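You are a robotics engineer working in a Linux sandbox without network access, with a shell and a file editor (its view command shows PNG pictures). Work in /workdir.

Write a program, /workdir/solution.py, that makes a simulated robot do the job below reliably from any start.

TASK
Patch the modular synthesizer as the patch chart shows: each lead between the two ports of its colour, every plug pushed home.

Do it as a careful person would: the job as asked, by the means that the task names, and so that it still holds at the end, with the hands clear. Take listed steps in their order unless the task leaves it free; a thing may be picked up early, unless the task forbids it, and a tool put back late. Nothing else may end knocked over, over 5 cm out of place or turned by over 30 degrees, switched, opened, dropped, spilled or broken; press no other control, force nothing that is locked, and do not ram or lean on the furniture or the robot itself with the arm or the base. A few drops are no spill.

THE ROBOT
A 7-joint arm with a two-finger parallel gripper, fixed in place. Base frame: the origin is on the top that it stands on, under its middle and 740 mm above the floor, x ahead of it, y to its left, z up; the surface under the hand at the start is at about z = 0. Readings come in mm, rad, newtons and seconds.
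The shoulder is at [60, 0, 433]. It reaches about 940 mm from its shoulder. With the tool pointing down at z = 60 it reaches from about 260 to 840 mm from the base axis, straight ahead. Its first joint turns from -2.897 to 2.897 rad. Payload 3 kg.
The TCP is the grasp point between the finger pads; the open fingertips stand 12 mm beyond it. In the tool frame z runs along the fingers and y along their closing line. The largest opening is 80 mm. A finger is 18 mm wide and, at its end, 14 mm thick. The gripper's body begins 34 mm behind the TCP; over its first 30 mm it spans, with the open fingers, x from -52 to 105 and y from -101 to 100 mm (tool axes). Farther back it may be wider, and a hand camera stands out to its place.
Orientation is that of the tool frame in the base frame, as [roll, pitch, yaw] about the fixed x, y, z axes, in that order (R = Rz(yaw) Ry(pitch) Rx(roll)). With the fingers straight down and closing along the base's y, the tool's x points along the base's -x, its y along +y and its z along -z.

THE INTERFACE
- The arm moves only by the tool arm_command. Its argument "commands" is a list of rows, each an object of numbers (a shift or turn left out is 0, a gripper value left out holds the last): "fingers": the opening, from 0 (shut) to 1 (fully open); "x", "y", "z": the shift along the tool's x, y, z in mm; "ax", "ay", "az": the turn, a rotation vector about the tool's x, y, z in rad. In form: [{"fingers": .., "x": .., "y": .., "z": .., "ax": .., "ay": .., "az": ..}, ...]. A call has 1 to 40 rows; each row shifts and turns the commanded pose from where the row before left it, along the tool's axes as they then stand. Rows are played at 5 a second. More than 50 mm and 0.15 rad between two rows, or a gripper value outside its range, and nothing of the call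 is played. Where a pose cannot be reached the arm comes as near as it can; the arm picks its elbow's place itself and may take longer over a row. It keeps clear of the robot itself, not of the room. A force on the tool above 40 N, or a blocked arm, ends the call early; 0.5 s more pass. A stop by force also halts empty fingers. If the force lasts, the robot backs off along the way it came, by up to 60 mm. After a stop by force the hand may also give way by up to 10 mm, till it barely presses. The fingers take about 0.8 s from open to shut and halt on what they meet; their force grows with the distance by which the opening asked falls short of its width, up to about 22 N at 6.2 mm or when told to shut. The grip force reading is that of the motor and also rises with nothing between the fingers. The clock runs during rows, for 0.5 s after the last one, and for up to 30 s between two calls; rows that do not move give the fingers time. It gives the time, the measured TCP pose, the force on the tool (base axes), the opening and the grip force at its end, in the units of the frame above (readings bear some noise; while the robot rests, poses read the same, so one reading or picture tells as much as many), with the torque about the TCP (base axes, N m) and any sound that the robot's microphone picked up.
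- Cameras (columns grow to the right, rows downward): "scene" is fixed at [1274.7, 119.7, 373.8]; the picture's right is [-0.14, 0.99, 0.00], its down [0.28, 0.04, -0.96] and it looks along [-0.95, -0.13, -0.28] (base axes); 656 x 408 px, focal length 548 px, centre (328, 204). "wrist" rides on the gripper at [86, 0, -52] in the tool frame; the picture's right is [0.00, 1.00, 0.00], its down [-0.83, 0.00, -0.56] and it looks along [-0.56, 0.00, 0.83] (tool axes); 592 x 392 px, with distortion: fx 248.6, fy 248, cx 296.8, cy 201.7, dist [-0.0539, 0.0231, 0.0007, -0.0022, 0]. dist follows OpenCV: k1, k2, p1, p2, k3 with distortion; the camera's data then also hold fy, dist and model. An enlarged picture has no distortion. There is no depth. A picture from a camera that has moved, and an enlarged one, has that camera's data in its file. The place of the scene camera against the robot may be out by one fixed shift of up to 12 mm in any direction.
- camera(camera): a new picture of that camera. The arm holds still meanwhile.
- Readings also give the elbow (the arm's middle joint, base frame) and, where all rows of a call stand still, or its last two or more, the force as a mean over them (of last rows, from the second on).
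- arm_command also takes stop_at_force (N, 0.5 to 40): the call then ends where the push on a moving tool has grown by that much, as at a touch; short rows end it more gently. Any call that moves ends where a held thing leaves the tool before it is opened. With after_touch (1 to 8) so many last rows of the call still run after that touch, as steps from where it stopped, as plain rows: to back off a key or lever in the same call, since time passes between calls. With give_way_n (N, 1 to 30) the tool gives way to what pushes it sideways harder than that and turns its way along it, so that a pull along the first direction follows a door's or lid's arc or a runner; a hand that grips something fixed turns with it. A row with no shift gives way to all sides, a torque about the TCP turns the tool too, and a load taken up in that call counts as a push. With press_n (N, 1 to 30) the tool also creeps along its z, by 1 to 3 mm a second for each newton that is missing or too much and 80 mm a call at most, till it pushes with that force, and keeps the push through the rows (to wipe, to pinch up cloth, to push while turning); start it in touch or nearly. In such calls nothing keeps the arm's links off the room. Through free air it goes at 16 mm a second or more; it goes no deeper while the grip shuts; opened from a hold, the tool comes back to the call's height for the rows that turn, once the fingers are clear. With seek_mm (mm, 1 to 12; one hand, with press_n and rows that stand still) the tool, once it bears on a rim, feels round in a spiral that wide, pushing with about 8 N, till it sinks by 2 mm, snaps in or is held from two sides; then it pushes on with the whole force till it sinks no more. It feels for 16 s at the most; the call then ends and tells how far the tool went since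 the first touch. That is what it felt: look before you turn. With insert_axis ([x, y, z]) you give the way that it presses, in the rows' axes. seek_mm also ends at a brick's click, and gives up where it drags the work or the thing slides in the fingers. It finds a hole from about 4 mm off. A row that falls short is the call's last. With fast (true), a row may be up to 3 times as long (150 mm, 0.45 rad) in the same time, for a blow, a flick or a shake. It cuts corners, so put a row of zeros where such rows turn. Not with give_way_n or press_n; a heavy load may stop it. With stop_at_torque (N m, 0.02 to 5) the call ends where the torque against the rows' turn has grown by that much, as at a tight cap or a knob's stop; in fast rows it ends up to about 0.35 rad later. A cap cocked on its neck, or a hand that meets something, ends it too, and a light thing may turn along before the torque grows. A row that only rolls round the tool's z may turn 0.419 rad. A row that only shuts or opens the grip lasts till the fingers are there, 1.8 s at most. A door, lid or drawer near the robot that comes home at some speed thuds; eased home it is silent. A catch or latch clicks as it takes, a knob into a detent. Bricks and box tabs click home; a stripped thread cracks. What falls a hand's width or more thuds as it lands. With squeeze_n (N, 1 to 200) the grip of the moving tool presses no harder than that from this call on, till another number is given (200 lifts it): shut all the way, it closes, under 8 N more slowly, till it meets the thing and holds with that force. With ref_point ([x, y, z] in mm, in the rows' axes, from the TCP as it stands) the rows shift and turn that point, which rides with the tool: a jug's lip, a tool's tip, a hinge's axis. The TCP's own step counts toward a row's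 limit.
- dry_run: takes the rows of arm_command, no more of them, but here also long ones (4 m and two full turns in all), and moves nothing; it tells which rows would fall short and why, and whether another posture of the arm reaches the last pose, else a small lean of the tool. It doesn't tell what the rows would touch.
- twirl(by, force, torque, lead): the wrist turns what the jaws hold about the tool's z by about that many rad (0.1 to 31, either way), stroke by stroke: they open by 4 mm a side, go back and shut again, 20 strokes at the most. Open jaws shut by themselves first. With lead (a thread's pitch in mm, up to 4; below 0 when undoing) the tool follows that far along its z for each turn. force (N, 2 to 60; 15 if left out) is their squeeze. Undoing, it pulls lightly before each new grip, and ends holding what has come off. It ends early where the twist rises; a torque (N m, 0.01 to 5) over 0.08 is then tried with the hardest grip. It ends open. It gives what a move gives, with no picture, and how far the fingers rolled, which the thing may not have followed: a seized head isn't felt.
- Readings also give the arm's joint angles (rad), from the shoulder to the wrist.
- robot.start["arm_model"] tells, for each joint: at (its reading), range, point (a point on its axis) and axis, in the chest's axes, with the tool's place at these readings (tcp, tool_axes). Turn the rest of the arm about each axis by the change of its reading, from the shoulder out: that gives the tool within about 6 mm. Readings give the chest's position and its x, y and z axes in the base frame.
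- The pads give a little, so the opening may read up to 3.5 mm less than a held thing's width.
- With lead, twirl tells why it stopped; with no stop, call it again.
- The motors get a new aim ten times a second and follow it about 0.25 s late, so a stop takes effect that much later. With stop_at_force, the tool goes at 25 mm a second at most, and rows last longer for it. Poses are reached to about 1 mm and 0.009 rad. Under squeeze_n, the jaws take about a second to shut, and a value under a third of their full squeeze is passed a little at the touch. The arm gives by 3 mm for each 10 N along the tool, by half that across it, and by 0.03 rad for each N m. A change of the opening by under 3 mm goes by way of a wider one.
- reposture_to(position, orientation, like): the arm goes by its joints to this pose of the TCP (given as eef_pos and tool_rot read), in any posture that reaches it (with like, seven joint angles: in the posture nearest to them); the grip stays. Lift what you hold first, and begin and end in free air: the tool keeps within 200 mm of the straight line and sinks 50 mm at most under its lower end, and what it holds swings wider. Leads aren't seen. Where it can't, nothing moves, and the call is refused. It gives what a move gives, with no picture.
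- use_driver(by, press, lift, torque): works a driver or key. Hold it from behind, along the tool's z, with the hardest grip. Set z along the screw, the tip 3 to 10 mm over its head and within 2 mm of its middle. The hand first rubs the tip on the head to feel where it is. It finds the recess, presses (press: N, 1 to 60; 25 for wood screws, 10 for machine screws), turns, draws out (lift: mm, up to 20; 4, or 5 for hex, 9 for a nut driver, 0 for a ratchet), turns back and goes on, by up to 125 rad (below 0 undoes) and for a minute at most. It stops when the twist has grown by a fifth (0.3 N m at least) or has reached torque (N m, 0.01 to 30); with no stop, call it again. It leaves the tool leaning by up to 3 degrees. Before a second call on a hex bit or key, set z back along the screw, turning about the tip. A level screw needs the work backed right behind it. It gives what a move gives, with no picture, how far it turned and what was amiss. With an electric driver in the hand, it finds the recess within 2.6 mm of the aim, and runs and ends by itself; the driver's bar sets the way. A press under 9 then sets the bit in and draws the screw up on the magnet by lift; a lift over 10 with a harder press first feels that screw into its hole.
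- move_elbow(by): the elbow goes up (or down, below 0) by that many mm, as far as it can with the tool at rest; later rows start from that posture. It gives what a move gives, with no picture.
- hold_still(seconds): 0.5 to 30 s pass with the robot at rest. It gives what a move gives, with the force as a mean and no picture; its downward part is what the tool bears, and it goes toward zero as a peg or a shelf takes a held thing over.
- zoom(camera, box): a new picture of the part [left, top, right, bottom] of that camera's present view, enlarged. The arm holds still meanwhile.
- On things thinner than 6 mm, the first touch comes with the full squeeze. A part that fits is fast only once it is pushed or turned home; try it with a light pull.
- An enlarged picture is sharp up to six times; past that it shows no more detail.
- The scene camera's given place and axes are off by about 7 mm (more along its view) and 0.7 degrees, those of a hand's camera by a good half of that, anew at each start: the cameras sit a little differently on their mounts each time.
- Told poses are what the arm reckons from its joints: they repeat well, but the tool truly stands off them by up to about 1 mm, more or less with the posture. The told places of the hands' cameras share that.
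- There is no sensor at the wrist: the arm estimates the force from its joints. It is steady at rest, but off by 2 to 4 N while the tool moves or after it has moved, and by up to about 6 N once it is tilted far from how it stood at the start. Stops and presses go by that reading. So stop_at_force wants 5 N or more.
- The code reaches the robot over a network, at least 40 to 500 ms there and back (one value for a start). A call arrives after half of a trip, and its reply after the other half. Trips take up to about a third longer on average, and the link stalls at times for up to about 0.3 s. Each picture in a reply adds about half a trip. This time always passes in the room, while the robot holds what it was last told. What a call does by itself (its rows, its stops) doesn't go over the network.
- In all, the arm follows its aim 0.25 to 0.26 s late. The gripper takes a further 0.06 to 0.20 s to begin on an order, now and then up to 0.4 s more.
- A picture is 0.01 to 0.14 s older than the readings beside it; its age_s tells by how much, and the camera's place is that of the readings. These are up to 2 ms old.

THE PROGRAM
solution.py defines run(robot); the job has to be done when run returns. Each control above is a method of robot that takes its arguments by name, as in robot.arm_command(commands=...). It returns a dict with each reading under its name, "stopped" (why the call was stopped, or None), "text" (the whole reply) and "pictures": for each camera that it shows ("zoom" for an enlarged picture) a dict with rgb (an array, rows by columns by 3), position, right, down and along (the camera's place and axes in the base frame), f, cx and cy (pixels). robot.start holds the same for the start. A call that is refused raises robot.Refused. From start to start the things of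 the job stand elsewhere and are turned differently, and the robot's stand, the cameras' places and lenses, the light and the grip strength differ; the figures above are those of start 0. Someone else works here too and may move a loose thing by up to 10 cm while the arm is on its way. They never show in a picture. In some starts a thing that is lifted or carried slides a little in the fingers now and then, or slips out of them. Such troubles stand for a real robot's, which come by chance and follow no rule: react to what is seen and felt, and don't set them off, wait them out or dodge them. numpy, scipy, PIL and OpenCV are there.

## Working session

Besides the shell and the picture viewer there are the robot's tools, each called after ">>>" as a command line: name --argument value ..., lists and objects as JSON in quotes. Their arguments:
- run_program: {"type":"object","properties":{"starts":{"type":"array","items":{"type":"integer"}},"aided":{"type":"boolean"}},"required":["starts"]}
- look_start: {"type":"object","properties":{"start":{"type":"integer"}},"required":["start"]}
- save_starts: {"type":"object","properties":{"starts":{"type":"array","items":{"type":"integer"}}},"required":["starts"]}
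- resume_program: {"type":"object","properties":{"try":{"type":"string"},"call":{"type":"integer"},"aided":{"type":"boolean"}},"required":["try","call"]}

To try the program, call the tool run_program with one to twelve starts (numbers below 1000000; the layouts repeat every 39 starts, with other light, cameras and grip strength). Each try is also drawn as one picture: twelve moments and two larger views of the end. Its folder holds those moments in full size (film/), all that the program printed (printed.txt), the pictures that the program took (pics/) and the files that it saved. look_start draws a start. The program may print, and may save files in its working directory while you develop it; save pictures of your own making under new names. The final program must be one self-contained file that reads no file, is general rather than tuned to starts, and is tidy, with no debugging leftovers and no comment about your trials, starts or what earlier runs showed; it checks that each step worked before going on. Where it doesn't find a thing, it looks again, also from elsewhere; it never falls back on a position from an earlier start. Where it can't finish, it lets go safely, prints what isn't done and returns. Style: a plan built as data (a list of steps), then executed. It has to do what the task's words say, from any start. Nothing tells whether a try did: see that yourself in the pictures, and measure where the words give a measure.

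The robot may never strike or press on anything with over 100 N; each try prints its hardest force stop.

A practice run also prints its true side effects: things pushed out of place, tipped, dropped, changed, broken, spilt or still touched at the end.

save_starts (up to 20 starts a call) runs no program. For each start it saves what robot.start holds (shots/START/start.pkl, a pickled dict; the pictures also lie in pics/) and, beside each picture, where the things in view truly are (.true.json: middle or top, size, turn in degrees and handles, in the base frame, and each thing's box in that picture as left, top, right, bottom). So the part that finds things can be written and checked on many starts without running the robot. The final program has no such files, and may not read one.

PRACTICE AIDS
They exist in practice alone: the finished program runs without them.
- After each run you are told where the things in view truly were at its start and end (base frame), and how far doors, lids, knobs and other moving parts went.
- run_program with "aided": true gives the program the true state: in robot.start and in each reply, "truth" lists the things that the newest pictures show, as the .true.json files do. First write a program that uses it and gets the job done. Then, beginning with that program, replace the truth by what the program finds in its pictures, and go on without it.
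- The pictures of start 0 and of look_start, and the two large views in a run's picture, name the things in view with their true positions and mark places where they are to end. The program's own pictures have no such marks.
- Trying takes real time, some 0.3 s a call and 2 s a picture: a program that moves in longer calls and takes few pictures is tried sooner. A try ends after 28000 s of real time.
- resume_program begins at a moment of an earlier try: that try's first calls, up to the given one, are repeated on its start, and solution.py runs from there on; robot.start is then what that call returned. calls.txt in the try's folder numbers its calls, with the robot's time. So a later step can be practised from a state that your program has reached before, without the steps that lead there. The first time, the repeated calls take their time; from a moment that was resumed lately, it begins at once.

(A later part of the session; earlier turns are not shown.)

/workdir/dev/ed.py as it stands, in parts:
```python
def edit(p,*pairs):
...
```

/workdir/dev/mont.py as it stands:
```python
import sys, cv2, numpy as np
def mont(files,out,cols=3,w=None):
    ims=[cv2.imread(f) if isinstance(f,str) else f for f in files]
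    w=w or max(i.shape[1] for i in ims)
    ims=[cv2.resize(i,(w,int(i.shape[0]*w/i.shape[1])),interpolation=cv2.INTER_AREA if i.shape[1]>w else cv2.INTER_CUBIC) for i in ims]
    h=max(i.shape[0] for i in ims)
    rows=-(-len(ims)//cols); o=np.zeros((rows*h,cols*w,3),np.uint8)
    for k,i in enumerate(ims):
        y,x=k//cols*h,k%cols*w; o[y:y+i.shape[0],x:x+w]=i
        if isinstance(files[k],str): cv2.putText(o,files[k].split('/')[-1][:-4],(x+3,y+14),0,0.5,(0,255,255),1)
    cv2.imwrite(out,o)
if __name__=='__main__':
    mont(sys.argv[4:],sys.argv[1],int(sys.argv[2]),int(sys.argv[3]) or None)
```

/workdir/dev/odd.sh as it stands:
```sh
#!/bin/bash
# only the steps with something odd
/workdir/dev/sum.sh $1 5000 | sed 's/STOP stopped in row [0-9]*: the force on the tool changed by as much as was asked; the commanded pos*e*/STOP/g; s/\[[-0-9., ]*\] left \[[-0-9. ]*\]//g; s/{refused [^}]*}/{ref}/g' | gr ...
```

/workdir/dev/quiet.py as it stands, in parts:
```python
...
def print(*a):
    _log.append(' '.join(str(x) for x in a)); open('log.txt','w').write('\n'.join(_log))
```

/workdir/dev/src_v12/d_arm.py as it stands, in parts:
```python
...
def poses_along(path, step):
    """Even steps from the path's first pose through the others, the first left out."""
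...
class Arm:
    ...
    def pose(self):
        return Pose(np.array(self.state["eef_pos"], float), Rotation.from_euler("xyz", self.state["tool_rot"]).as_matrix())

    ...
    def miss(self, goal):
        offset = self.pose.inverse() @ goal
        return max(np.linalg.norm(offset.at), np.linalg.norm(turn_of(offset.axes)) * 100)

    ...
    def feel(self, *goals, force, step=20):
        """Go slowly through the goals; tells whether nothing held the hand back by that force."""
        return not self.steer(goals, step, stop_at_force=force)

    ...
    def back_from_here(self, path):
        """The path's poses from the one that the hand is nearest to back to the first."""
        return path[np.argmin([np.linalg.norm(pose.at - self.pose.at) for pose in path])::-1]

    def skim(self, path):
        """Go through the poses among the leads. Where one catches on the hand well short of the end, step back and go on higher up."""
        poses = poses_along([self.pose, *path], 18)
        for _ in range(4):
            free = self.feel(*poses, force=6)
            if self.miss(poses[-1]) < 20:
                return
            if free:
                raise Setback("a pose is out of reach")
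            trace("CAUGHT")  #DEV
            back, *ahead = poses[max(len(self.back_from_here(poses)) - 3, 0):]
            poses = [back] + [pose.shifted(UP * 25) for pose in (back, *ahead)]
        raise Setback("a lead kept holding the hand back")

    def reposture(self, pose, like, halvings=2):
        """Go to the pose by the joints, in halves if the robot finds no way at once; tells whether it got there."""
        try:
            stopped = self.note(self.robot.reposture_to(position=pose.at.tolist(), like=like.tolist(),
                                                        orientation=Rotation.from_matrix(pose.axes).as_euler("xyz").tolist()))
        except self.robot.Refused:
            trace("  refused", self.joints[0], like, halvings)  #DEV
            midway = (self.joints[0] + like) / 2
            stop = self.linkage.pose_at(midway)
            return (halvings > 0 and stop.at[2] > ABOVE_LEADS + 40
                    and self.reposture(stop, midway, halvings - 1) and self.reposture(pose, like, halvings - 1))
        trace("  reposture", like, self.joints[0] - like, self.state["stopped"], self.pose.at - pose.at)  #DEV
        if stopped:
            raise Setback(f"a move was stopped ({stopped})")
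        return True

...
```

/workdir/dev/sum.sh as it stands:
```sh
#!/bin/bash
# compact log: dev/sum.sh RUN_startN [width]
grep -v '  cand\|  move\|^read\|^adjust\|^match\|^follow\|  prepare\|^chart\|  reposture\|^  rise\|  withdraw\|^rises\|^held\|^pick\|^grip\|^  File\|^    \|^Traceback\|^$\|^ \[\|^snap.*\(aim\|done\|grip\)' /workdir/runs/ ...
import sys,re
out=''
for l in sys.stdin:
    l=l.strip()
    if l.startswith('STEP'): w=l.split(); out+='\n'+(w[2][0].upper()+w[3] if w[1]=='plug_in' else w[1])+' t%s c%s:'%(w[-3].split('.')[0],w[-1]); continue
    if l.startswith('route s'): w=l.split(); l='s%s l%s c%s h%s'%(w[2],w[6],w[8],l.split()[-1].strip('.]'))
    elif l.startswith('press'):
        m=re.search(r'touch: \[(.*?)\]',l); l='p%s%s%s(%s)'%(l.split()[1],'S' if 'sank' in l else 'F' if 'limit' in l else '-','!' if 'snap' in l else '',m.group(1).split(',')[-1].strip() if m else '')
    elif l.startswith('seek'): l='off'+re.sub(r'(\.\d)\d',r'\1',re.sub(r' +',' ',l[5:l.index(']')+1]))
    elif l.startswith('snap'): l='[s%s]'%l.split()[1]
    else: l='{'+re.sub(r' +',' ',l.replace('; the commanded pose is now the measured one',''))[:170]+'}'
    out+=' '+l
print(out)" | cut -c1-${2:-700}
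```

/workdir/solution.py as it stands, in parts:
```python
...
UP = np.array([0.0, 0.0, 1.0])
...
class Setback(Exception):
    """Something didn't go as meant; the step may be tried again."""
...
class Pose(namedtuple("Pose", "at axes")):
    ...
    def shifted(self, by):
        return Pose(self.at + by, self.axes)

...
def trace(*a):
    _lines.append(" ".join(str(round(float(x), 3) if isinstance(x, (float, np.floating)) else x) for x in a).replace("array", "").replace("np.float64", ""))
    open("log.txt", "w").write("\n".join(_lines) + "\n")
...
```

```bash
cd /workdir; for s in 199 244 238 282 283 245 214 32 34 35 36 37; do echo "== $s"; dev/odd.sh 035_start$s 640 | grep -v '^inspect t[0-9]* c[0-9]*: {real' | grep '{\|p11-'; done
```

```text
== 199
== 244
G0B t601 c256: s43 l30 c6.3 h28 {ref} p11S!(-6.1) off[ 0.3 -0.6 0.3]
== 238
G0B t696 c261: s43 l30 c8.3 h28 {ref} p11S!(-13.7) off[ 0.2 -2.2 1.0]
R1F t871 c323: s40 l80 c14.9 h10 {ref} {ref} {ref} p11S!(-5.5) off[ 0.4 -0.3 1.7]
== 282
O4B t175 c81: s36 l110 c17.0 h28 p11-(-8.6) off[-1.3 2.8 0.8] {stands [-9.59 0.25 2.58] [-0.38 -0.13 -0.92]} {TROUBLE the orange plug has slid too far in the fingers} [s3] {SETBACK the orange plug has slid too far in the fingers} [s4]
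O4B t298 c120: {MOVED [0.72 3.93 0. ] 1.27} s-45 l40 c12.5 h28 p11S(-7.3) p18-(-2.2) off[0.3 1.7 2.9] p22S!(-2.0)
== 283
Y1B t490 c192: s43 l20 c7.2 h28 {STOP  [2.9, -1.3, -1.7]} {CAUGHT} {STOP  [3.1, -0.9, -3.1]} {CAUGHT} {STOP  [-0.2, -0.8, -2.6]} {CAUGHT} {STOP  [-0.2, -1.5, -2.4]} {CAUGHT} {TROUBLE a lead kept holding the hand back} [s7] {HEARD ['heard: pop']} {HEARD ['heard: thud']} {SETBACK a lead kept holding the hand back} [s8]
Y1B t603 c226: {UNFILLED blue Port(column=2, row=1) inf} {SETBACK a plug has come out again} [s9]
B2B t620 c236: s48 l170 c0.7 h28 {SETBACK the way to the plug is out of reach} [s10]
G2F t971 c360: s48 l170 c6.1 h28 p11-(-6.8) off[-3.8 -3.6 6.1] {stands [ -6.48 -18.7 11.25] [-0.13 -0.7 -0.7 ]} {TROUBLE the green plug has slid too far in the fingers} [s15] {SETBACK the green plug has slid too far in the fingers} [s16]
R1F t1136 c417: s40 l80 c14.0 h28 {ref} {ref} {ref} p11S(-6.8) p18S!(-2.3) off[ 0.7 0.2 -0.2]
== 245
Y1B t432 c197: s48 l20 c4.7 h28 {ref} {ref} p11S!(-6.1) off[ 0.2 0.1 -0.8]
R1F t719 c317: s43 l80 c14.7 h28 {ref} {ref} {ref} {ref} p11S!(-6.0) off[-0.8 0.3 -1.1]
== 214
O4B t172 c83: s43 l30 c6.1 h28 p11-(-8.8) off[-1.7 2.3 1.1] {stands [-1.73 2.32 1.11] [-0. -0.01 -1. ]} p11S(-6.3) p18-(-1.5) off[0.1 0.0 1.5] p22S!(-4.6) {STOP  [-0.3, -4.7, 2.8]} [s3] {STOP  [-1.6, -3.6, 7.3]} {STOP  [0.9, -4.9, 1.2]} [s4]
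G0B t690 c269: s43 l-10 c6.4 h28 p11S(-10.8) p18-(-3.4) off[-0.6 -4.2 -0.5] {stands [-0.65 -4.29 -0.52] [-0.01 -0.03 -1. ]} p22S!(-7.2)
R1F t904 c333: s43 l80 c17.4 h10 {ref} {ref} {ref} p11S(-8.4) p18S!(-5.0) off[ 0.7 -0.2 -1.0]
== 32
== 34
== 35
== 36
O4B t171 c79: s40 l50 c9.2 h28 p11S(-8.6) p18-(-1.6) off[-0.7 1.4 2.7] p22-(-1.1) {SETBACK the orange plug went in without a snap} [s3]
O4B t289 c114: {push_home slant 40 lean 154 5.754 0.218} p22S!(-2.1)
O5F t334 c136: s-84 l-180 c19.2 h28 {STOP  [-1.2, 3.0, 0.6]} {STOP  [-1.4, 0.9, -0.3]} {SETBACK something lay in the hand's way to the orange plug} [s5]
O5F t375 c156: s-84 l-170 c18.4 h28 {STOP  [0.0, 2.0, 1.4]} {STOP  [-0.9, 2.6, 2.0]} {SETBACK something lay in the hand's way to the orange plug} [s6]
O5F t416 c174: {route none 0 0} {shift orange [105.75 -75.76 -28.07] [ 42.75 -175. -30. ] swing 0.3} {pinch 10.7} [s7] {SETBACK no orange plug lay where it could be taken} [s8]
== 37
P3B t97 c54: {route none 2499 200} {shift purple [ 117.22 -127.61 -24.28] [ 81.25 -175. -30. ] swing 0.4} {pinch 9.6} [s2] {SETBACK no purple plug lay where it could be taken} [s3]
Y1B t502 c206: s40 l40 c3.3 h28 {ref} p11S!(-12.6) off[ 0.4 -0.7 0.5]
```

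```bash
cd /workdir; awk '/^STEP plug_in yellow 1B/{c++} c==1' runs/035_start283/log.txt | grep -v '  cand\|^  rise\|^rises' | cut -c1-260 | head -70; python3 dev/mont.py view/m.png 3 600 runs/035_start283/s0[5-9]*.png runs/035_start283/s10*.png
```

```text
STEP plug_in yellow 1B 490.6 call 192
  prepare 1.283 [1.09 1.41 1.41] 15
  reposture [-1.51  0.    1.05  2.35  0.76  1.34  0.71] [ 0.94  0.   -0.95 -0.01  0.    0.01  0.  ] None [ 0.18 -0.03 -0.5 ]
  move [487. -76. 173.] 4 miss 1.2 F 2 [-0.55  0.44  0.1   2.31  0.87  1.09  0.43] dq 0.01
  move [ 408. -131.  187.] 3 miss 1.0 F 3 [-0.71  0.43  0.    2.34  0.77  1.35  0.29] dq 0.01
  move [329. -76. 173.] 3 miss 1.1 F 3 [-0.64  0.21  0.01  2.71  0.81  1.04  0.21] dq 0.00
  move [329. -76. 350.] 4 miss 0.7 F 3 [-0.7  -0.39  0.01  2.75  0.62  1.44  0.59] dq 0.03
follow 0.85
route slant 43 skew -0 lean 20 cost 7.2 grip 1.7 n 199 via [  41. -169.   74.] [  7. -29.  28.]
  prepare 3.309 [2.24 2.33 2.6 ] 15
  reposture [-0.08 -0.47 -0.35  2.81  0.63  1.2   0.83] [-0.01  0.01  0.01 -0.    0.01  0.   -0.01] None [ 0.07 -0.06 -0.1 ]
  move [303.  -9.  93.] 7 miss 0.8 F 2 [-0.12  0.44 -0.22  2.76  1.3   0.88 -0.09] dq 0.02
pick yellow [-198.29  -74.62  -40.55] [-0.01  1.   -0.02] refit [ 0.28  0.05 -0.64] [1. 1. 1. 1.] held [ 4.92  0.   21.94]
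  move [303.   7.  54.] 2 miss 0.8 F 3 [-0.13  0.59 -0.15  2.69  1.45  0.86 -0.21] dq 0.00
  move [303.  18.  28.] 6 miss 0.8 F 1 [-0.13  0.69 -0.12  2.64  1.52  0.86 -0.26] dq 0.01
grip 9.7 [ 0.21 -0.47  0.62]
  move [367.  -9. 350.] 13 miss 1.5 F 2 [-0.12 -0.46 -0.31  2.81  0.64  1.2   0.82] dq 0.02
  prepare inf [2.23  inf  inf] 1
  reposture [-1.12  0.24  1.28  2.2  -0.55  1.61 -3.43] [ 0.02 -0.02 -0.03 -0.    0.02 -0.01 -0.02] None [ 0.08 -0.44 -0.2 ]
  move [468. -30. 165.] 11 miss 1.2 F 1 [-0.78  0.7   0.89  2.19 -0.89  1.44 -3.12] dq 0.01
STOP stopped in row 8: the force on the tool changed by as much as was asked; the commanded pos [442.2  55.9 140.5] left [-27.45  85.77 -24.89] [2.9, -1.3, -1.7]
CAUGHT
STOP stopped in row 6: the force on the tool changed by as much as was asked; the commanded pos [446.4  39.2 171. ] left [-31.65 102.47 -30.39] [3.1, -0.9, -3.1]
CAUGHT
STOP stopped in row 5: the force on the tool changed by as much as was asked; the commanded pos [448.2  30.7 177.4] left [-33.45 110.97 -11.79] [-0.2, -0.8, -2.6]
CAUGHT
STOP stopped in row 6: the force on the tool changed by as much as was asked; the commanded pos [449.   30.8 180.2] left [-34.25 110.87  10.41] [-0.2, -1.5, -2.4]
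CAUGHT
TROUBLE a lead kept holding the hand back
snap 7 setback
HEARD ['heard: pop']
  move [468. -30. 245.] 10 miss 1.5 F 1 [-0.87  0.47  0.99  2.23 -0.71  1.47 -3.27] dq 0.02
HEARD ['heard: thud']
  move [468. -30. 350.] 5 miss 1.2 F 2 [-1.03  0.17  1.18  2.2  -0.5   1.59 -3.48] dq 0.02
  prepare inf [2.17 2.32 3.28] 15
  reposture [-1.26 -0.12  1.19  2.3   0.07  1.48 -2.21] [ 0.14  0.04 -0.13 -0.   -0.03  0.    0.03] None [ 0.38 -0.13  0.02]
  reposture [-1.49 -0.56  1.17  2.45  0.7   1.64 -0.94] [ 0.03  0.03 -0.02  0.   -0.02 -0.02  0.02] None [-0.1  0.7 -0.3]
  reposture [-1.65 -0.98  1.1   2.71  1.16  1.98  0.33] [ 0.06  0.09 -0.03  0.   -0.03 -0.09  0.03] None [0.67 0.14 0.2 ]
  move [303.  18. 200.] 8 miss 1.2 F 3 [-1.89 -0.79  1.69  2.77  1.22  1.7   0.4 ] dq 0.02
  move [303.  18.  32.] 9 miss 0.9 F 2 [-2.31 -1.06  2.34  2.67  1.85  1.56 -0.18] dq 0.02
SETBACK a lead kept holding the hand back
snap 8 setback
  withdraw 0 1.025
  move [302. -53. 225.] 13 miss 1.7 F 2 [-2.09 -0.92  1.61  2.71  1.13  1.83  0.14] dq 0.01
  move [367.  -9. 350.] 5 miss 0.9 F 2 [-1.68 -1.02  1.12  2.7   1.18  2.01  0.33] dq 0.01
```

View /workdir/view/m.png

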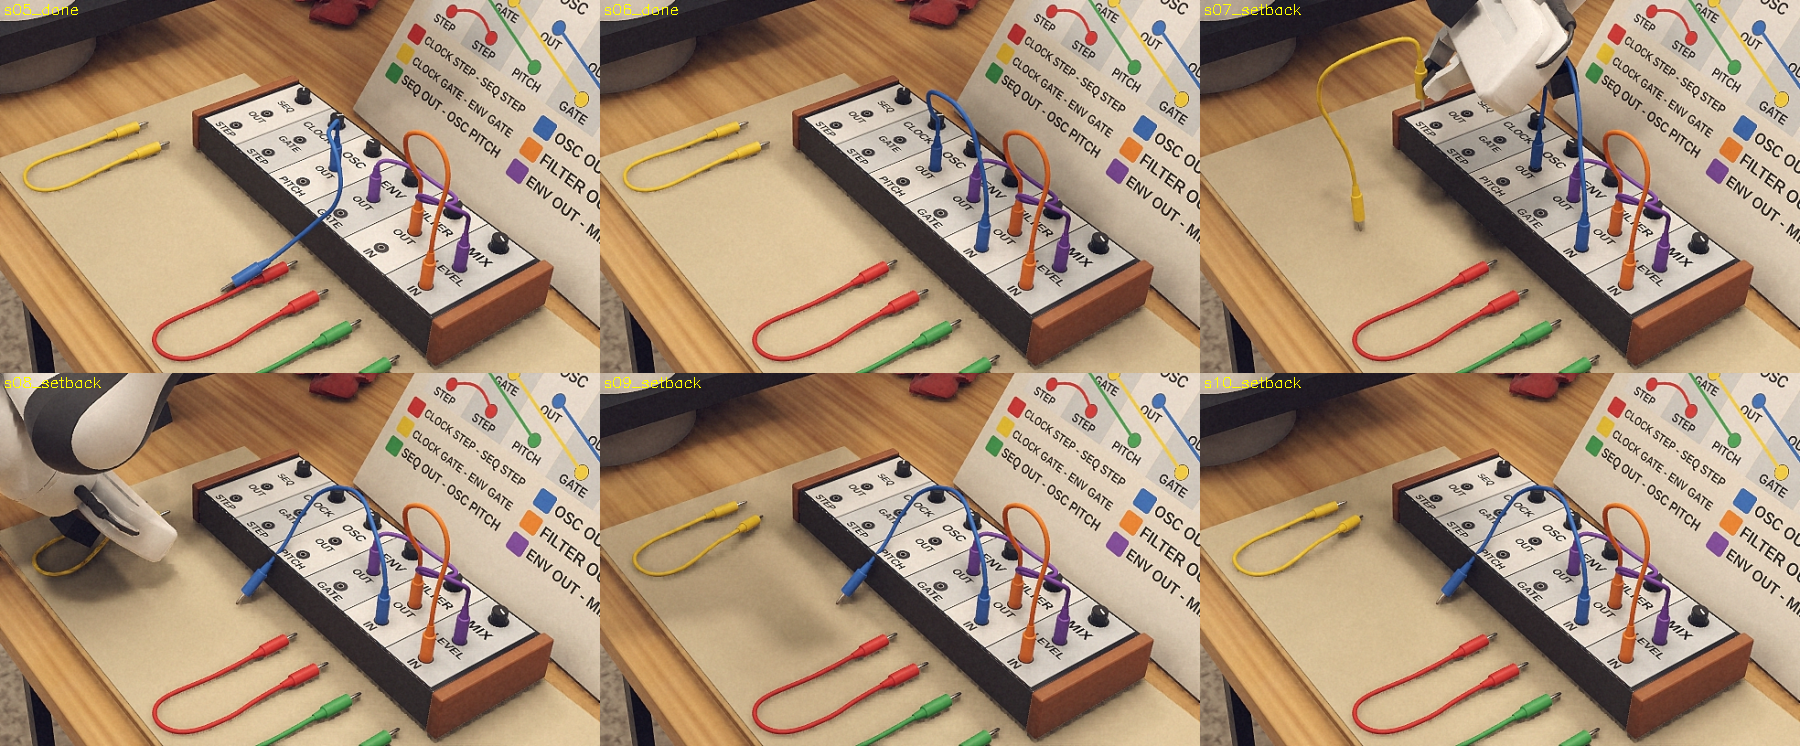

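```bash
cd /workdir; cat > /tmp/e.py <<'E'
exec(open('dev/ed.py').read())
edit('src/d_arm.py',
(('    def skim(self, path):','    def reposture('),'''    def skim(self, path):
        """Go through the poses among the leads. Where one catches on the hand, go back the same way and try higher up."""
        poses = [self.pose, *poses_along([self.pose, *path], 18)]
        for _ in range(3):
            free = self.feel(*poses[1:], force=6)
            if self.miss(poses[-1]) < 20:
                return
            if free:
                raise Setback("a pose is out of reach")
            trace("CAUGHT")  #DEV
            passed = self.back_from_here(poses)
            way_back = passed[1:7] or passed
            self.feel(*way_back, force=8)
            poses = poses[max(len(passed) - 7, 0):]
            poses = [poses[0], *(pose.shifted(UP * 30) for pose in poses)]
        raise Setback("a lead kept holding the hand back")

'''))
E
python3 /tmp/e.py; dev/build.sh final; awk 'length>130' solution.py | wc -l; awk 'length>140' solution.py | wc -l;  awk 'length>120' solution.py | wc -l; python3 -m pyflakes solution.py; python3 -m black --version; python3 -m pycodestyle --version; grep -n "trace\|snapshot\|checkpoint\|DEV" solution.py
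```

```text
1851 solution.py
35
11
96
1267:        """Check the way from the hub, and then the whole path forwards, as the joints don't quite retrace their track."""
python3.13: No module named pyflakes
python3.13: No module named black
python3.13: No module named pycodestyle
```

```bash
cd /workdir; for f in src/*.py; do awk -v f=$(basename $f) 'length>120 && !/#DEV$/ {print f":"FNR": "$0}' $f; done
```

```text
a_geometry.py:53: STAND_BOXES = (((-200, -120, 66), (147, 218, 101)), ((-200, -110, 0), (135, 110, 260)), ((-175, 150, 0), (-95, 230, 1500)))
b_panel.py:59:     response = sum(cv2.dilate(np.maximum(disc_match(view.flatten(panel, xs, ys), 6.5, 4, step), 0), np.ones((3, 3))) for view in views)
b_panel.py:97:         plain = cv2.erode(((np.ptp(flat, axis=2) < 0.3 * flat.max(2) + 10) & (flat.max(2) > 0)).astype(np.float32), np.ones((3, 3)))
b_panel.py:112:         match = cv2.matchTemplate(cv2.warpAffine(wide, warp, wide.shape[::-1], flags=cv2.WARP_INVERSE_MAP | cv2.INTER_LINEAR),
b_panel.py:142:     beside = cv2.dilate(cv2.medianBlur(mask.astype(np.uint8), 5), cv2.getStructuringElement(cv2.MORPH_ELLIPSE, (35, 35))) > 0
b_panel.py:144:     mask |= (glare > 0.7) & ((hue - low) % 360 < high - low + 11) & (saturation > max(least - 0.2, 0.3)) & beside & pale_ground
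b_panel.py:211:     hue, saturation, _ = cv2.split(cv2.cvtColor((cv2.blur(flat, (5, 5)) / gains / 255).astype(np.float32), cv2.COLOR_RGB2HSV))
b_panel.py:218:     hues, middles = [hue[rows[port.row], knob_x[port.column]] for port in PORTS], [(low + high) / 2 for low, high, _ in COLOURS.values()]
c_plugs.py:38:             score = (hits - misses + np.nansum(np.clip(insets, -1, 2), 0) / 100) * (wanted(points) & (hits >= 3 + misses))
c_plugs.py:122:         sound = np.sort(shares)[-3:].mean() > 0.7 and misfit < 18 and wanted(plug.front - np.outer([-8, 0, BARREL_LENGTH], plug.axis)).all()
c_plugs.py:142:         if len(tried) < 25 and distances(tried, seed).min(initial=99) > 9 and distances(middles, seed).min(initial=99) > 18:
c_plugs.py:152:     insets = np.array([silhouette.seen_inset(jack + UP * np.array([[15], [20], [24]])).max() for silhouette in silhouettes])
c_plugs.py:158:     plug, shares = max((fit_plug(showing, Plug(jack + UP * rise, -UP)) for rise in (0, 6)), key=lambda fit: fit[1].sum())
c_plugs.py:163:     foot = np.nanmax([silhouette.seen_inset(jack + unit((silhouette.view.pose.at - jack) * [1, 1, 0]) * 4.6 + UP * [[2.5]])[0]
c_plugs.py:186:             edges.append((rim * BARREL_RADIUS + [along, 0, 0], [half * np.sqrt(1 - facing ** 2), *(-half * facing * rim[1:])], weight))
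c_plugs.py:206:         pixels = [view.project(hand.place(points + normals * side * width + (shifts @ axes)[:, None]))[0].astype(np.float32) for side in (-1, 1)]
c_plugs.py:207:         inner, outer = (cv2.remap(image, p[..., 0], p[..., 1], cv2.INTER_LINEAR, borderMode=cv2.BORDER_REPLICATE) for p in pixels)
c_plugs.py:214:     for spans, counts, blur, width in (((0.6, 9, 6, 1.2), (21, 23, 15, 5), 2.0, 0.55), ((0.08, 1.2, 1.2, 0.4), (9, 9, 9, 5), 1.2, 0.3),
c_plugs.py:218:         score, angle, shift = max((best_shift(angle + by, shifts, image, width) for by in turns), key=lambda fit: fit[0])
d_arm.py:5:     return axes_from(level(heading) * np.sin(tilt) - UP * np.cos(tilt), level(heading) * np.cos(tilt) + UP * np.sin(tilt))
d_arm.py:26:     return [(abs(swing) / 2 + tilted / 4, hub_for(hand, swing, tilted)) for swing in (0, -0.8, 0.8) for tilted in (False, True)]
d_arm.py:34:         count = np.ceil(max(np.linalg.norm(goal.at - start.at) / step, np.linalg.norm(swing) / min(0.14, step / 180), 1))
d_arm.py:47:     # Balls round the links: a blend of upper arm, elbow, wrist and flange, shifts along the elbow's and the wrist's axis, a radius.
d_arm.py:48:     BALLS = np.array([[1, 0, 0, 0, 0, 0, 70], [0, 1, 0, 0, -55, 0, 80], [0, 1, 0, 0, 55, 0, 80], [0, 0.7, 0.3, 0, 0, 0, 65],
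d_arm.py:49:                       [0, 0.45, 0.55, 0, 0, 45, 65], [0, 0.2, 0.8, 0, 0, 75, 50], [0, 0, 1, 0, 0, 75, 58], [0, 0, 1, 0, 0, 0, 58],
d_arm.py:94:         flipped = joints * [1, -1, 1, 1, 1, 1, 1] + [np.pi, 0, np.pi, 0, 0, 0, 0]  # the same, with the shoulder turned round
d_arm.py:117:         balls, radii = self.BALLS[:, :4] @ points[:, [2, 3, 5, 6]] + self.BALLS[:, 4:6] @ directions[:, [3, 5]], self.BALLS[:, 6]
d_arm.py:137:         """Lists of postures to stop at on the way from one to another: lest the tool swing far out, or the upper arm lean far back."""
d_arm.py:142:             bounds = np.minimum(np.tile(self.limits[:, 0] + 0.1, 2), even - 0.01), np.maximum(np.tile(self.limits[:, 1] - 0.1, 2), even + 0.01)
d_arm.py:143:             fit = least_squares(lambda x: np.r_[self.strays([start, x[:7], x[7:], goal])[1].ravel() / 200, x - even], even, bounds=bounds, max_nfev=12)
d_arm.py:161:         return Pose(np.array(self.state["eef_pos"], float), Rotation.from_euler("xyz", self.state["tool_rot"]).as_matrix())
d_arm.py:189:         rows = [dict(zip(("x", "y", "z", "ax", "ay", "az"), map(float, np.r_[move.at, turn_of(move.axes)]))) for move in moves]
d_arm.py:223:         """Go through the poses among the leads. Where one catches on the hand, go back the same way and try higher up."""
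d_arm.py:243:                                                         orientation=Rotation.from_matrix(pose.axes).as_euler("xyz").tolist()))
d_arm.py:256:         """Go to the hub that a path begins with, in the posture that makes the path easiest; tells whether there is one.
d_arm.py:272:                 if (costs[k] + strain / 2 < self.strain(path, room) and all(pose.at[2] > ABOVE_LEADS + 40 for pose in poses)
d_arm.py:288:         """Creep straight down, feel that far round for a hole and push into it; tells whether it sank, and whether it snapped."""
d_arm.py:289:         stopped = self.command([{}] * 3, press_n=force, seek_mm=seek, insert_axis=[float(v) for v in -self.pose.axes[2]])
e_plan.py:40:         self.blocks = [(base, [-2000, -2000, -100], [2000, 2000, floor]), *((base, low, high) for low, high in STAND_BOXES)]
e_plan.py:41:         self.blocks += [block for block in ((panel, CASE_LOW, CASE_HIGH), (bench, SHELF_LOW, SHELF_HIGH), (chart, CARD_LOW, CARD_HIGH))
e_plan.py:48:                                     beads(self.jacks, BARREL_LENGTH - 3, BARREL_RADIUS), beads(self.jacks, BODY_LENGTH - 4, RELIEF_RADII[1])])
e_plan.py:61:         """For each pose: 0 with ample room, more as it gets tight, infinite where the hand would touch a rigid thing."""
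e_plan.py:124:         stances = [(roll, skew, (roll / 40) ** 2 + (skew / 14) ** 2) for roll in (0, -12, 12, -25, 25) for skew in (0, -12, 12, -22, 22)]
e_plan.py:125:     cables = np.vstack([cable[np.linalg.norm(cable - spot, axis=1) > 28], room.cables[np.linalg.norm(room.cables - spot, axis=1) < 50]])
e_plan.py:131:         hands = [hand_holding(held, Plug(spot + axis * GRIP_SPOT, axis), turn(axis * np.radians(roll)) @ upper) for held in helds]
e_plan.py:135:         touching = brushing(cables, descent).max() + excess(BARREL_RADIUS + 2.5 - from_hands(barrels, descent, SPAN_BOXES).min(initial=99), 1)
e_plan.py:152:         tips = [jack + direction * 65 + UP * (height + 20), jack + direction * 30 + UP * (height + 3), jack + UP * height]
e_plan.py:163:         start = landing + first_side * 55 - UP * (room.gaps(landing + UP * 20) - 20).clip(0, PANEL_HEIGHT - MAT_THICKNESS)
e_plan.py:194:     """The pose, tipped outwards if the wrist is so high and so near to the robot's base that the elbow would fold too far."""
e_plan.py:212:     ways = [(cost, [hub, eased(Pose(near.at, between(near, hub).axes).at_height(max(near.at[2] + 20, 220))), eased(near), hand])
e_plan.py:221:         goal = Pose(room.panel.place([x, -150, MAT_THICKNESS + 35 - PANEL_HEIGHT]), hand_axes(heading_of(hand), tilt_of(hand) * share))
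e_plan.py:229:     `partner` is the jack for the lead's other end, which is in if `tethered`; routes that are like the `failed` ones cost more.
e_plan.py:235:         self.linkage, self.room, self.jack, self.partner, self.tethered, self.failed = linkage, room, jack, partner, tethered, failed
e_plan.py:267:             ways = [(extra + self.strains(postures, way[::-1])[0].min(), way) for extra, way in ways_in(grip.hand, self.room)]
e_plan.py:283:             total += 20 * (distances(self.room.jacks, self.jack + side * ROW_PITCH) < 22).any()  # a plug right under the fingers
e_plan.py:296:         carries = (tethered_carries if self.tethered else free_carries)(route.grip, self.jack, route.side, self.room, self.partner)
e_plan.py:315:             starts = [(extra, [hub], route._replace(lift=lift, carry=[hub] + carry)) for extra, hub in hubs_for(carry[0])]
e_plan.py:323:         """Check the way from the hub, and then the whole path forwards, as the joints don't quite retrace their track."""
e_plan.py:347:     return places[np.argmin(costs + np.linspace(-1.5, 1.5, len(places)) ** 2 + excess(400 - radii, 30) + excess(radii - 680, 30))]
e_plan.py:351:     """The cable's points, each with a pose to pinch it there, best first: near the spot, with room, and square to it."""
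e_plan.py:355:         if (pieces == pieces[k]).sum() < 8 or (distances(shunned, cable[k])[:, 0] < [35] * len(room.jacks) + [18] * len(misses)).any():
e_plan.py:362:         for heading, tilt in itertools.product(azimuth(direction) + np.arange(8) * np.pi / 4, (0, -0.6, 0.6, -1.1, 1.1)):
e_plan.py:367:                 pinches.append((cost + brushing(others, [hand])[0] + room.crowding([hand, before(hand, 20)]).max(), k, hand))
e_plan.py:372:     """Ways down to pinch a lead near the spot, each with a path that moves it towards `wish` as far as its tethers allow.
e_plan.py:390:             path = [eased(pose) for pose in (hand.at_height(height), Pose(over, hand_axes(heading + swing / 2, tilt_of(hand) / 3)),
f_job.py:60:         first, last = (pose if pose.at[2] > HUB_HEIGHT else hub_for(pose, tilted=True) for pose in (poses[0], poses[-1]))
f_job.py:70:         """Views from these eyes in the panel's frame, all shifted by so much; each has its swing and its pitch towards the back."""
f_job.py:71:         views = self.look_from([self.arm.looking(self.panel.place(np.add(eye, by)), self.backwards + swing, pitch) for eye, swing, pitch in places])
f_job.py:79:         y, height, pitch, nearest = (max(local[0, 1], -150) - 25, 215, 0.3, 330) if local[0, 1] < -60 else (-20, 275, 0.05, 365)
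f_job.py:81:         radii = np.linalg.norm(self.panel.place([[[x, y - out, 0] for x in xs] for out in (0, 75, 200)])[..., :2], axis=-1)
f_job.py:87:         views = self.look_at_panel(*(((x, y - 75 * (k % 2), height + 15 * (k % 2)), 0, pitch + 0.2 * (k % 2)) for k, x in enumerate(xs)))
f_job.py:91:         """Note where the panel stands and the cables run, and revise which ports are filled where the views leave no doubt."""
f_job.py:107:         """A plug snaps as it goes home and pops as it comes out. Without those sounds, it takes two pushes or two looks."""
f_job.py:140:                 pose = Pose(arm.pose.at, hand_axes(azimuth(arm.pose.at) + np.pi + swing, tilt)).at_height(HUB_HEIGHT + 50)
f_job.py:160:         ahead = self.look_at_panel(((90, -70, 300), 0.25, 0.65), ((0, -20, 330), 0, 0.75), ((-90, -70, 300), -0.25, 0.65), by=(aside, -back, 0))
f_job.py:161:         down = self.look_at_panel(((-130, -110, 270), -0.3, 0.15), ((0, -160, 290), 0, 0.15), ((130, -110, 270), 0.3, 0.15),
f_job.py:180:         """The lead's loose plugs, and the views of them: first where they are expected, then all about the synthesizer."""
f_job.py:192:             self.whereabouts[colour] = np.mean([middle_of(plug) for plug in plugs], axis=0) if plugs else self.loose_end(colour)
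f_job.py:214:         hand = Pose(closer.front, axes_from(closer.axis, hand.axes[:, 1])) @ Pose(plug.front, axes_from(plug.axis, hand.axes[:, 1])).inverse() @ hand
f_job.py:243:             if held.axis @ nominal.axis < 0.96 or not np.isfinite(room.crowding([hand_over(held, aim - UP * 8, side)])[0]):
f_job.py:258:             if sank and height - arm.pose.at[2] < 3 and 0 < off[2] < 7:  # one that had tipped over in the fingers would have gone on tipping
f_job.py:326:         cost, way = min(((cost + self.arm.strain(way, room), way) for cost, way in ways_down(self.arm.pose, room)), key=lambda item: item[0])
f_job.py:359:                 if self.clearings[port] % 3 and self.move_off(other, jack, backwards=self.clearings[port] % 3 == 1 + port.row):
f_job.py:366:         grips = [grip for plug in plugs for grip in grips_for(plug, cable, room, [other for other in plugs if other is not plug])]
f_job.py:368:         route = Planner(arm.linkage, room, jack, self.jack(partner), partner in self.filled, self.failed[port]).best_route(grips)
f_job.py:375:         ahead = (route.descent, route.lift) if route.lift else (route.descent + route.carry + route.leaving[:1], route.leaving[1:])
f_job.py:409:         """Take a patched lead up and back or else forwards, and lay any other anew; tells whether the hand found a way to it."""
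f_job.py:419:         cable, end, tops = self.cables[colour], self.loose_end(colour), [anchor + UP * BODY_LENGTH for anchor in self.anchors(colour)]
f_job.py:425:             tethers = [(top, CABLE_LENGTH + BODY_LENGTH - BARREL_LENGTH / 2 - lengths_along(cable, end)) for top in tops]
f_job.py:458:         """Let go and rise to a hub. A light pull would drag the synthesizer, so the hand feels its way among the leads."""
f_job.py:465:             cost, way = min(((cost + arm.strain(way, room), way) for cost, way in ways_out(start, room)), key=lambda item: item[0])
f_job.py:469:                 if start.at[2] >= ABOVE_LEADS - 5 and arm.prepare([way[-1] if np.isfinite(cost) else hub_for(start)] * 2, [], room):
f_job.py:478:         """Look at every port from the front and from above. A plug that a second look leaves in doubt is to be pushed again."""
f_job.py:481:             ((130, -130, 190), 0.3, 0.55), ((45, -170, 160), 0, 0.75), ((-45, -170, 160), 0, 0.75), ((-130, -130, 190), -0.3, 0.55),
f_job.py:502:     for colour, ports in sorted(job.patch.items(), key=lambda lead: max((port.row, port.column) for port in lead[1]), reverse=True):
f_job.py:503:         ports = sorted(ports, key=lambda port: (port.row, port.column if port.row == BACK else np.linalg.norm(job.jack(port))), reverse=True)
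```

```bash
cd /workdir; cat > dev/lint.py <<'E'
import ast,sys,re,collections
src=open('/workdir/solution.py').read(); t=ast.parse(src)
loads=collections.Counter(n.id for n in ast.walk(t) if isinstance(n,ast.Name) and isinstance(n.ctx,ast.Load))
attrs=collections.Counter(n.attr for n in ast.walk(t) if isinstance(n,ast.Attribute) and isinstance(n.ctx,ast.Load))
for n in t.body:
    names=[]
    if isinstance(n,(ast.FunctionDef,ast.ClassDef)): names=[n.name]
    elif isinstance(n,ast.Assign): names=[x.id for tg in n.targets for x in ast.walk(tg) if isinstance(x,ast.Name)]
    elif isinstance(n,(ast.Import,ast.ImportFrom)): names=[a.asname or a.name for a in n.names]
    for x in names:
        if not loads[x]: print('unused global',x)
for c in ast.walk(t):
    if isinstance(c,ast.ClassDef):
        for m in c.body:
            if isinstance(m,ast.FunctionDef) and not attrs[m.name] and not m.name.startswith('__'): print('unused method',c.name,m.name)
    if isinstance(c,ast.FunctionDef):
        st={n.id for n in ast.walk(c) if isinstance(n,ast.Name) and isinstance(n.ctx,ast.Store)}|{a.arg for a in c.args.args}
        ld={n.id for n in ast.walk(c) if isinstance(n,ast.Name) and isinstance(n.ctx,ast.Load)}
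        for x in st-ld-{'_','self'}: print('unused local',c.name,x)
for n in ast.walk(t):
    if isinstance(n,ast.Attribute) and isinstance(n.ctx,ast.Store) and not attrs[n.attr]: print('unused attr',n.attr)
import builtins
defined={n.id for n in ast.walk(t) if isinstance(n,ast.Name) and isinstance(n.ctx,ast.Store)}|{n.name for n in ast.walk(t) if isinstance(n,(ast.FunctionDef,ast.ClassDef,ast.ExceptHandler))}|{n.arg for n in ast.walk(t) if isinstance(n,ast.arg)}|{a.asname or a.name for n in ast.walk(t) if isinstance(n,(ast.Import,ast.ImportFrom)) for a in n.names}|set(dir(builtins))
print('undefined',set(loads)-defined)
print('longest',max(map(len,src.split('\n'))), 'lines', src.count('\n'))
E
python3 dev/lint.py
```

```text
unused global run
unused local free_carries grip
unused method Job survey
unused method Job plug_in
unused method Job inspect
unused local best_route count
unused local pick held
undefined set()
longest 151 lines 1851
```

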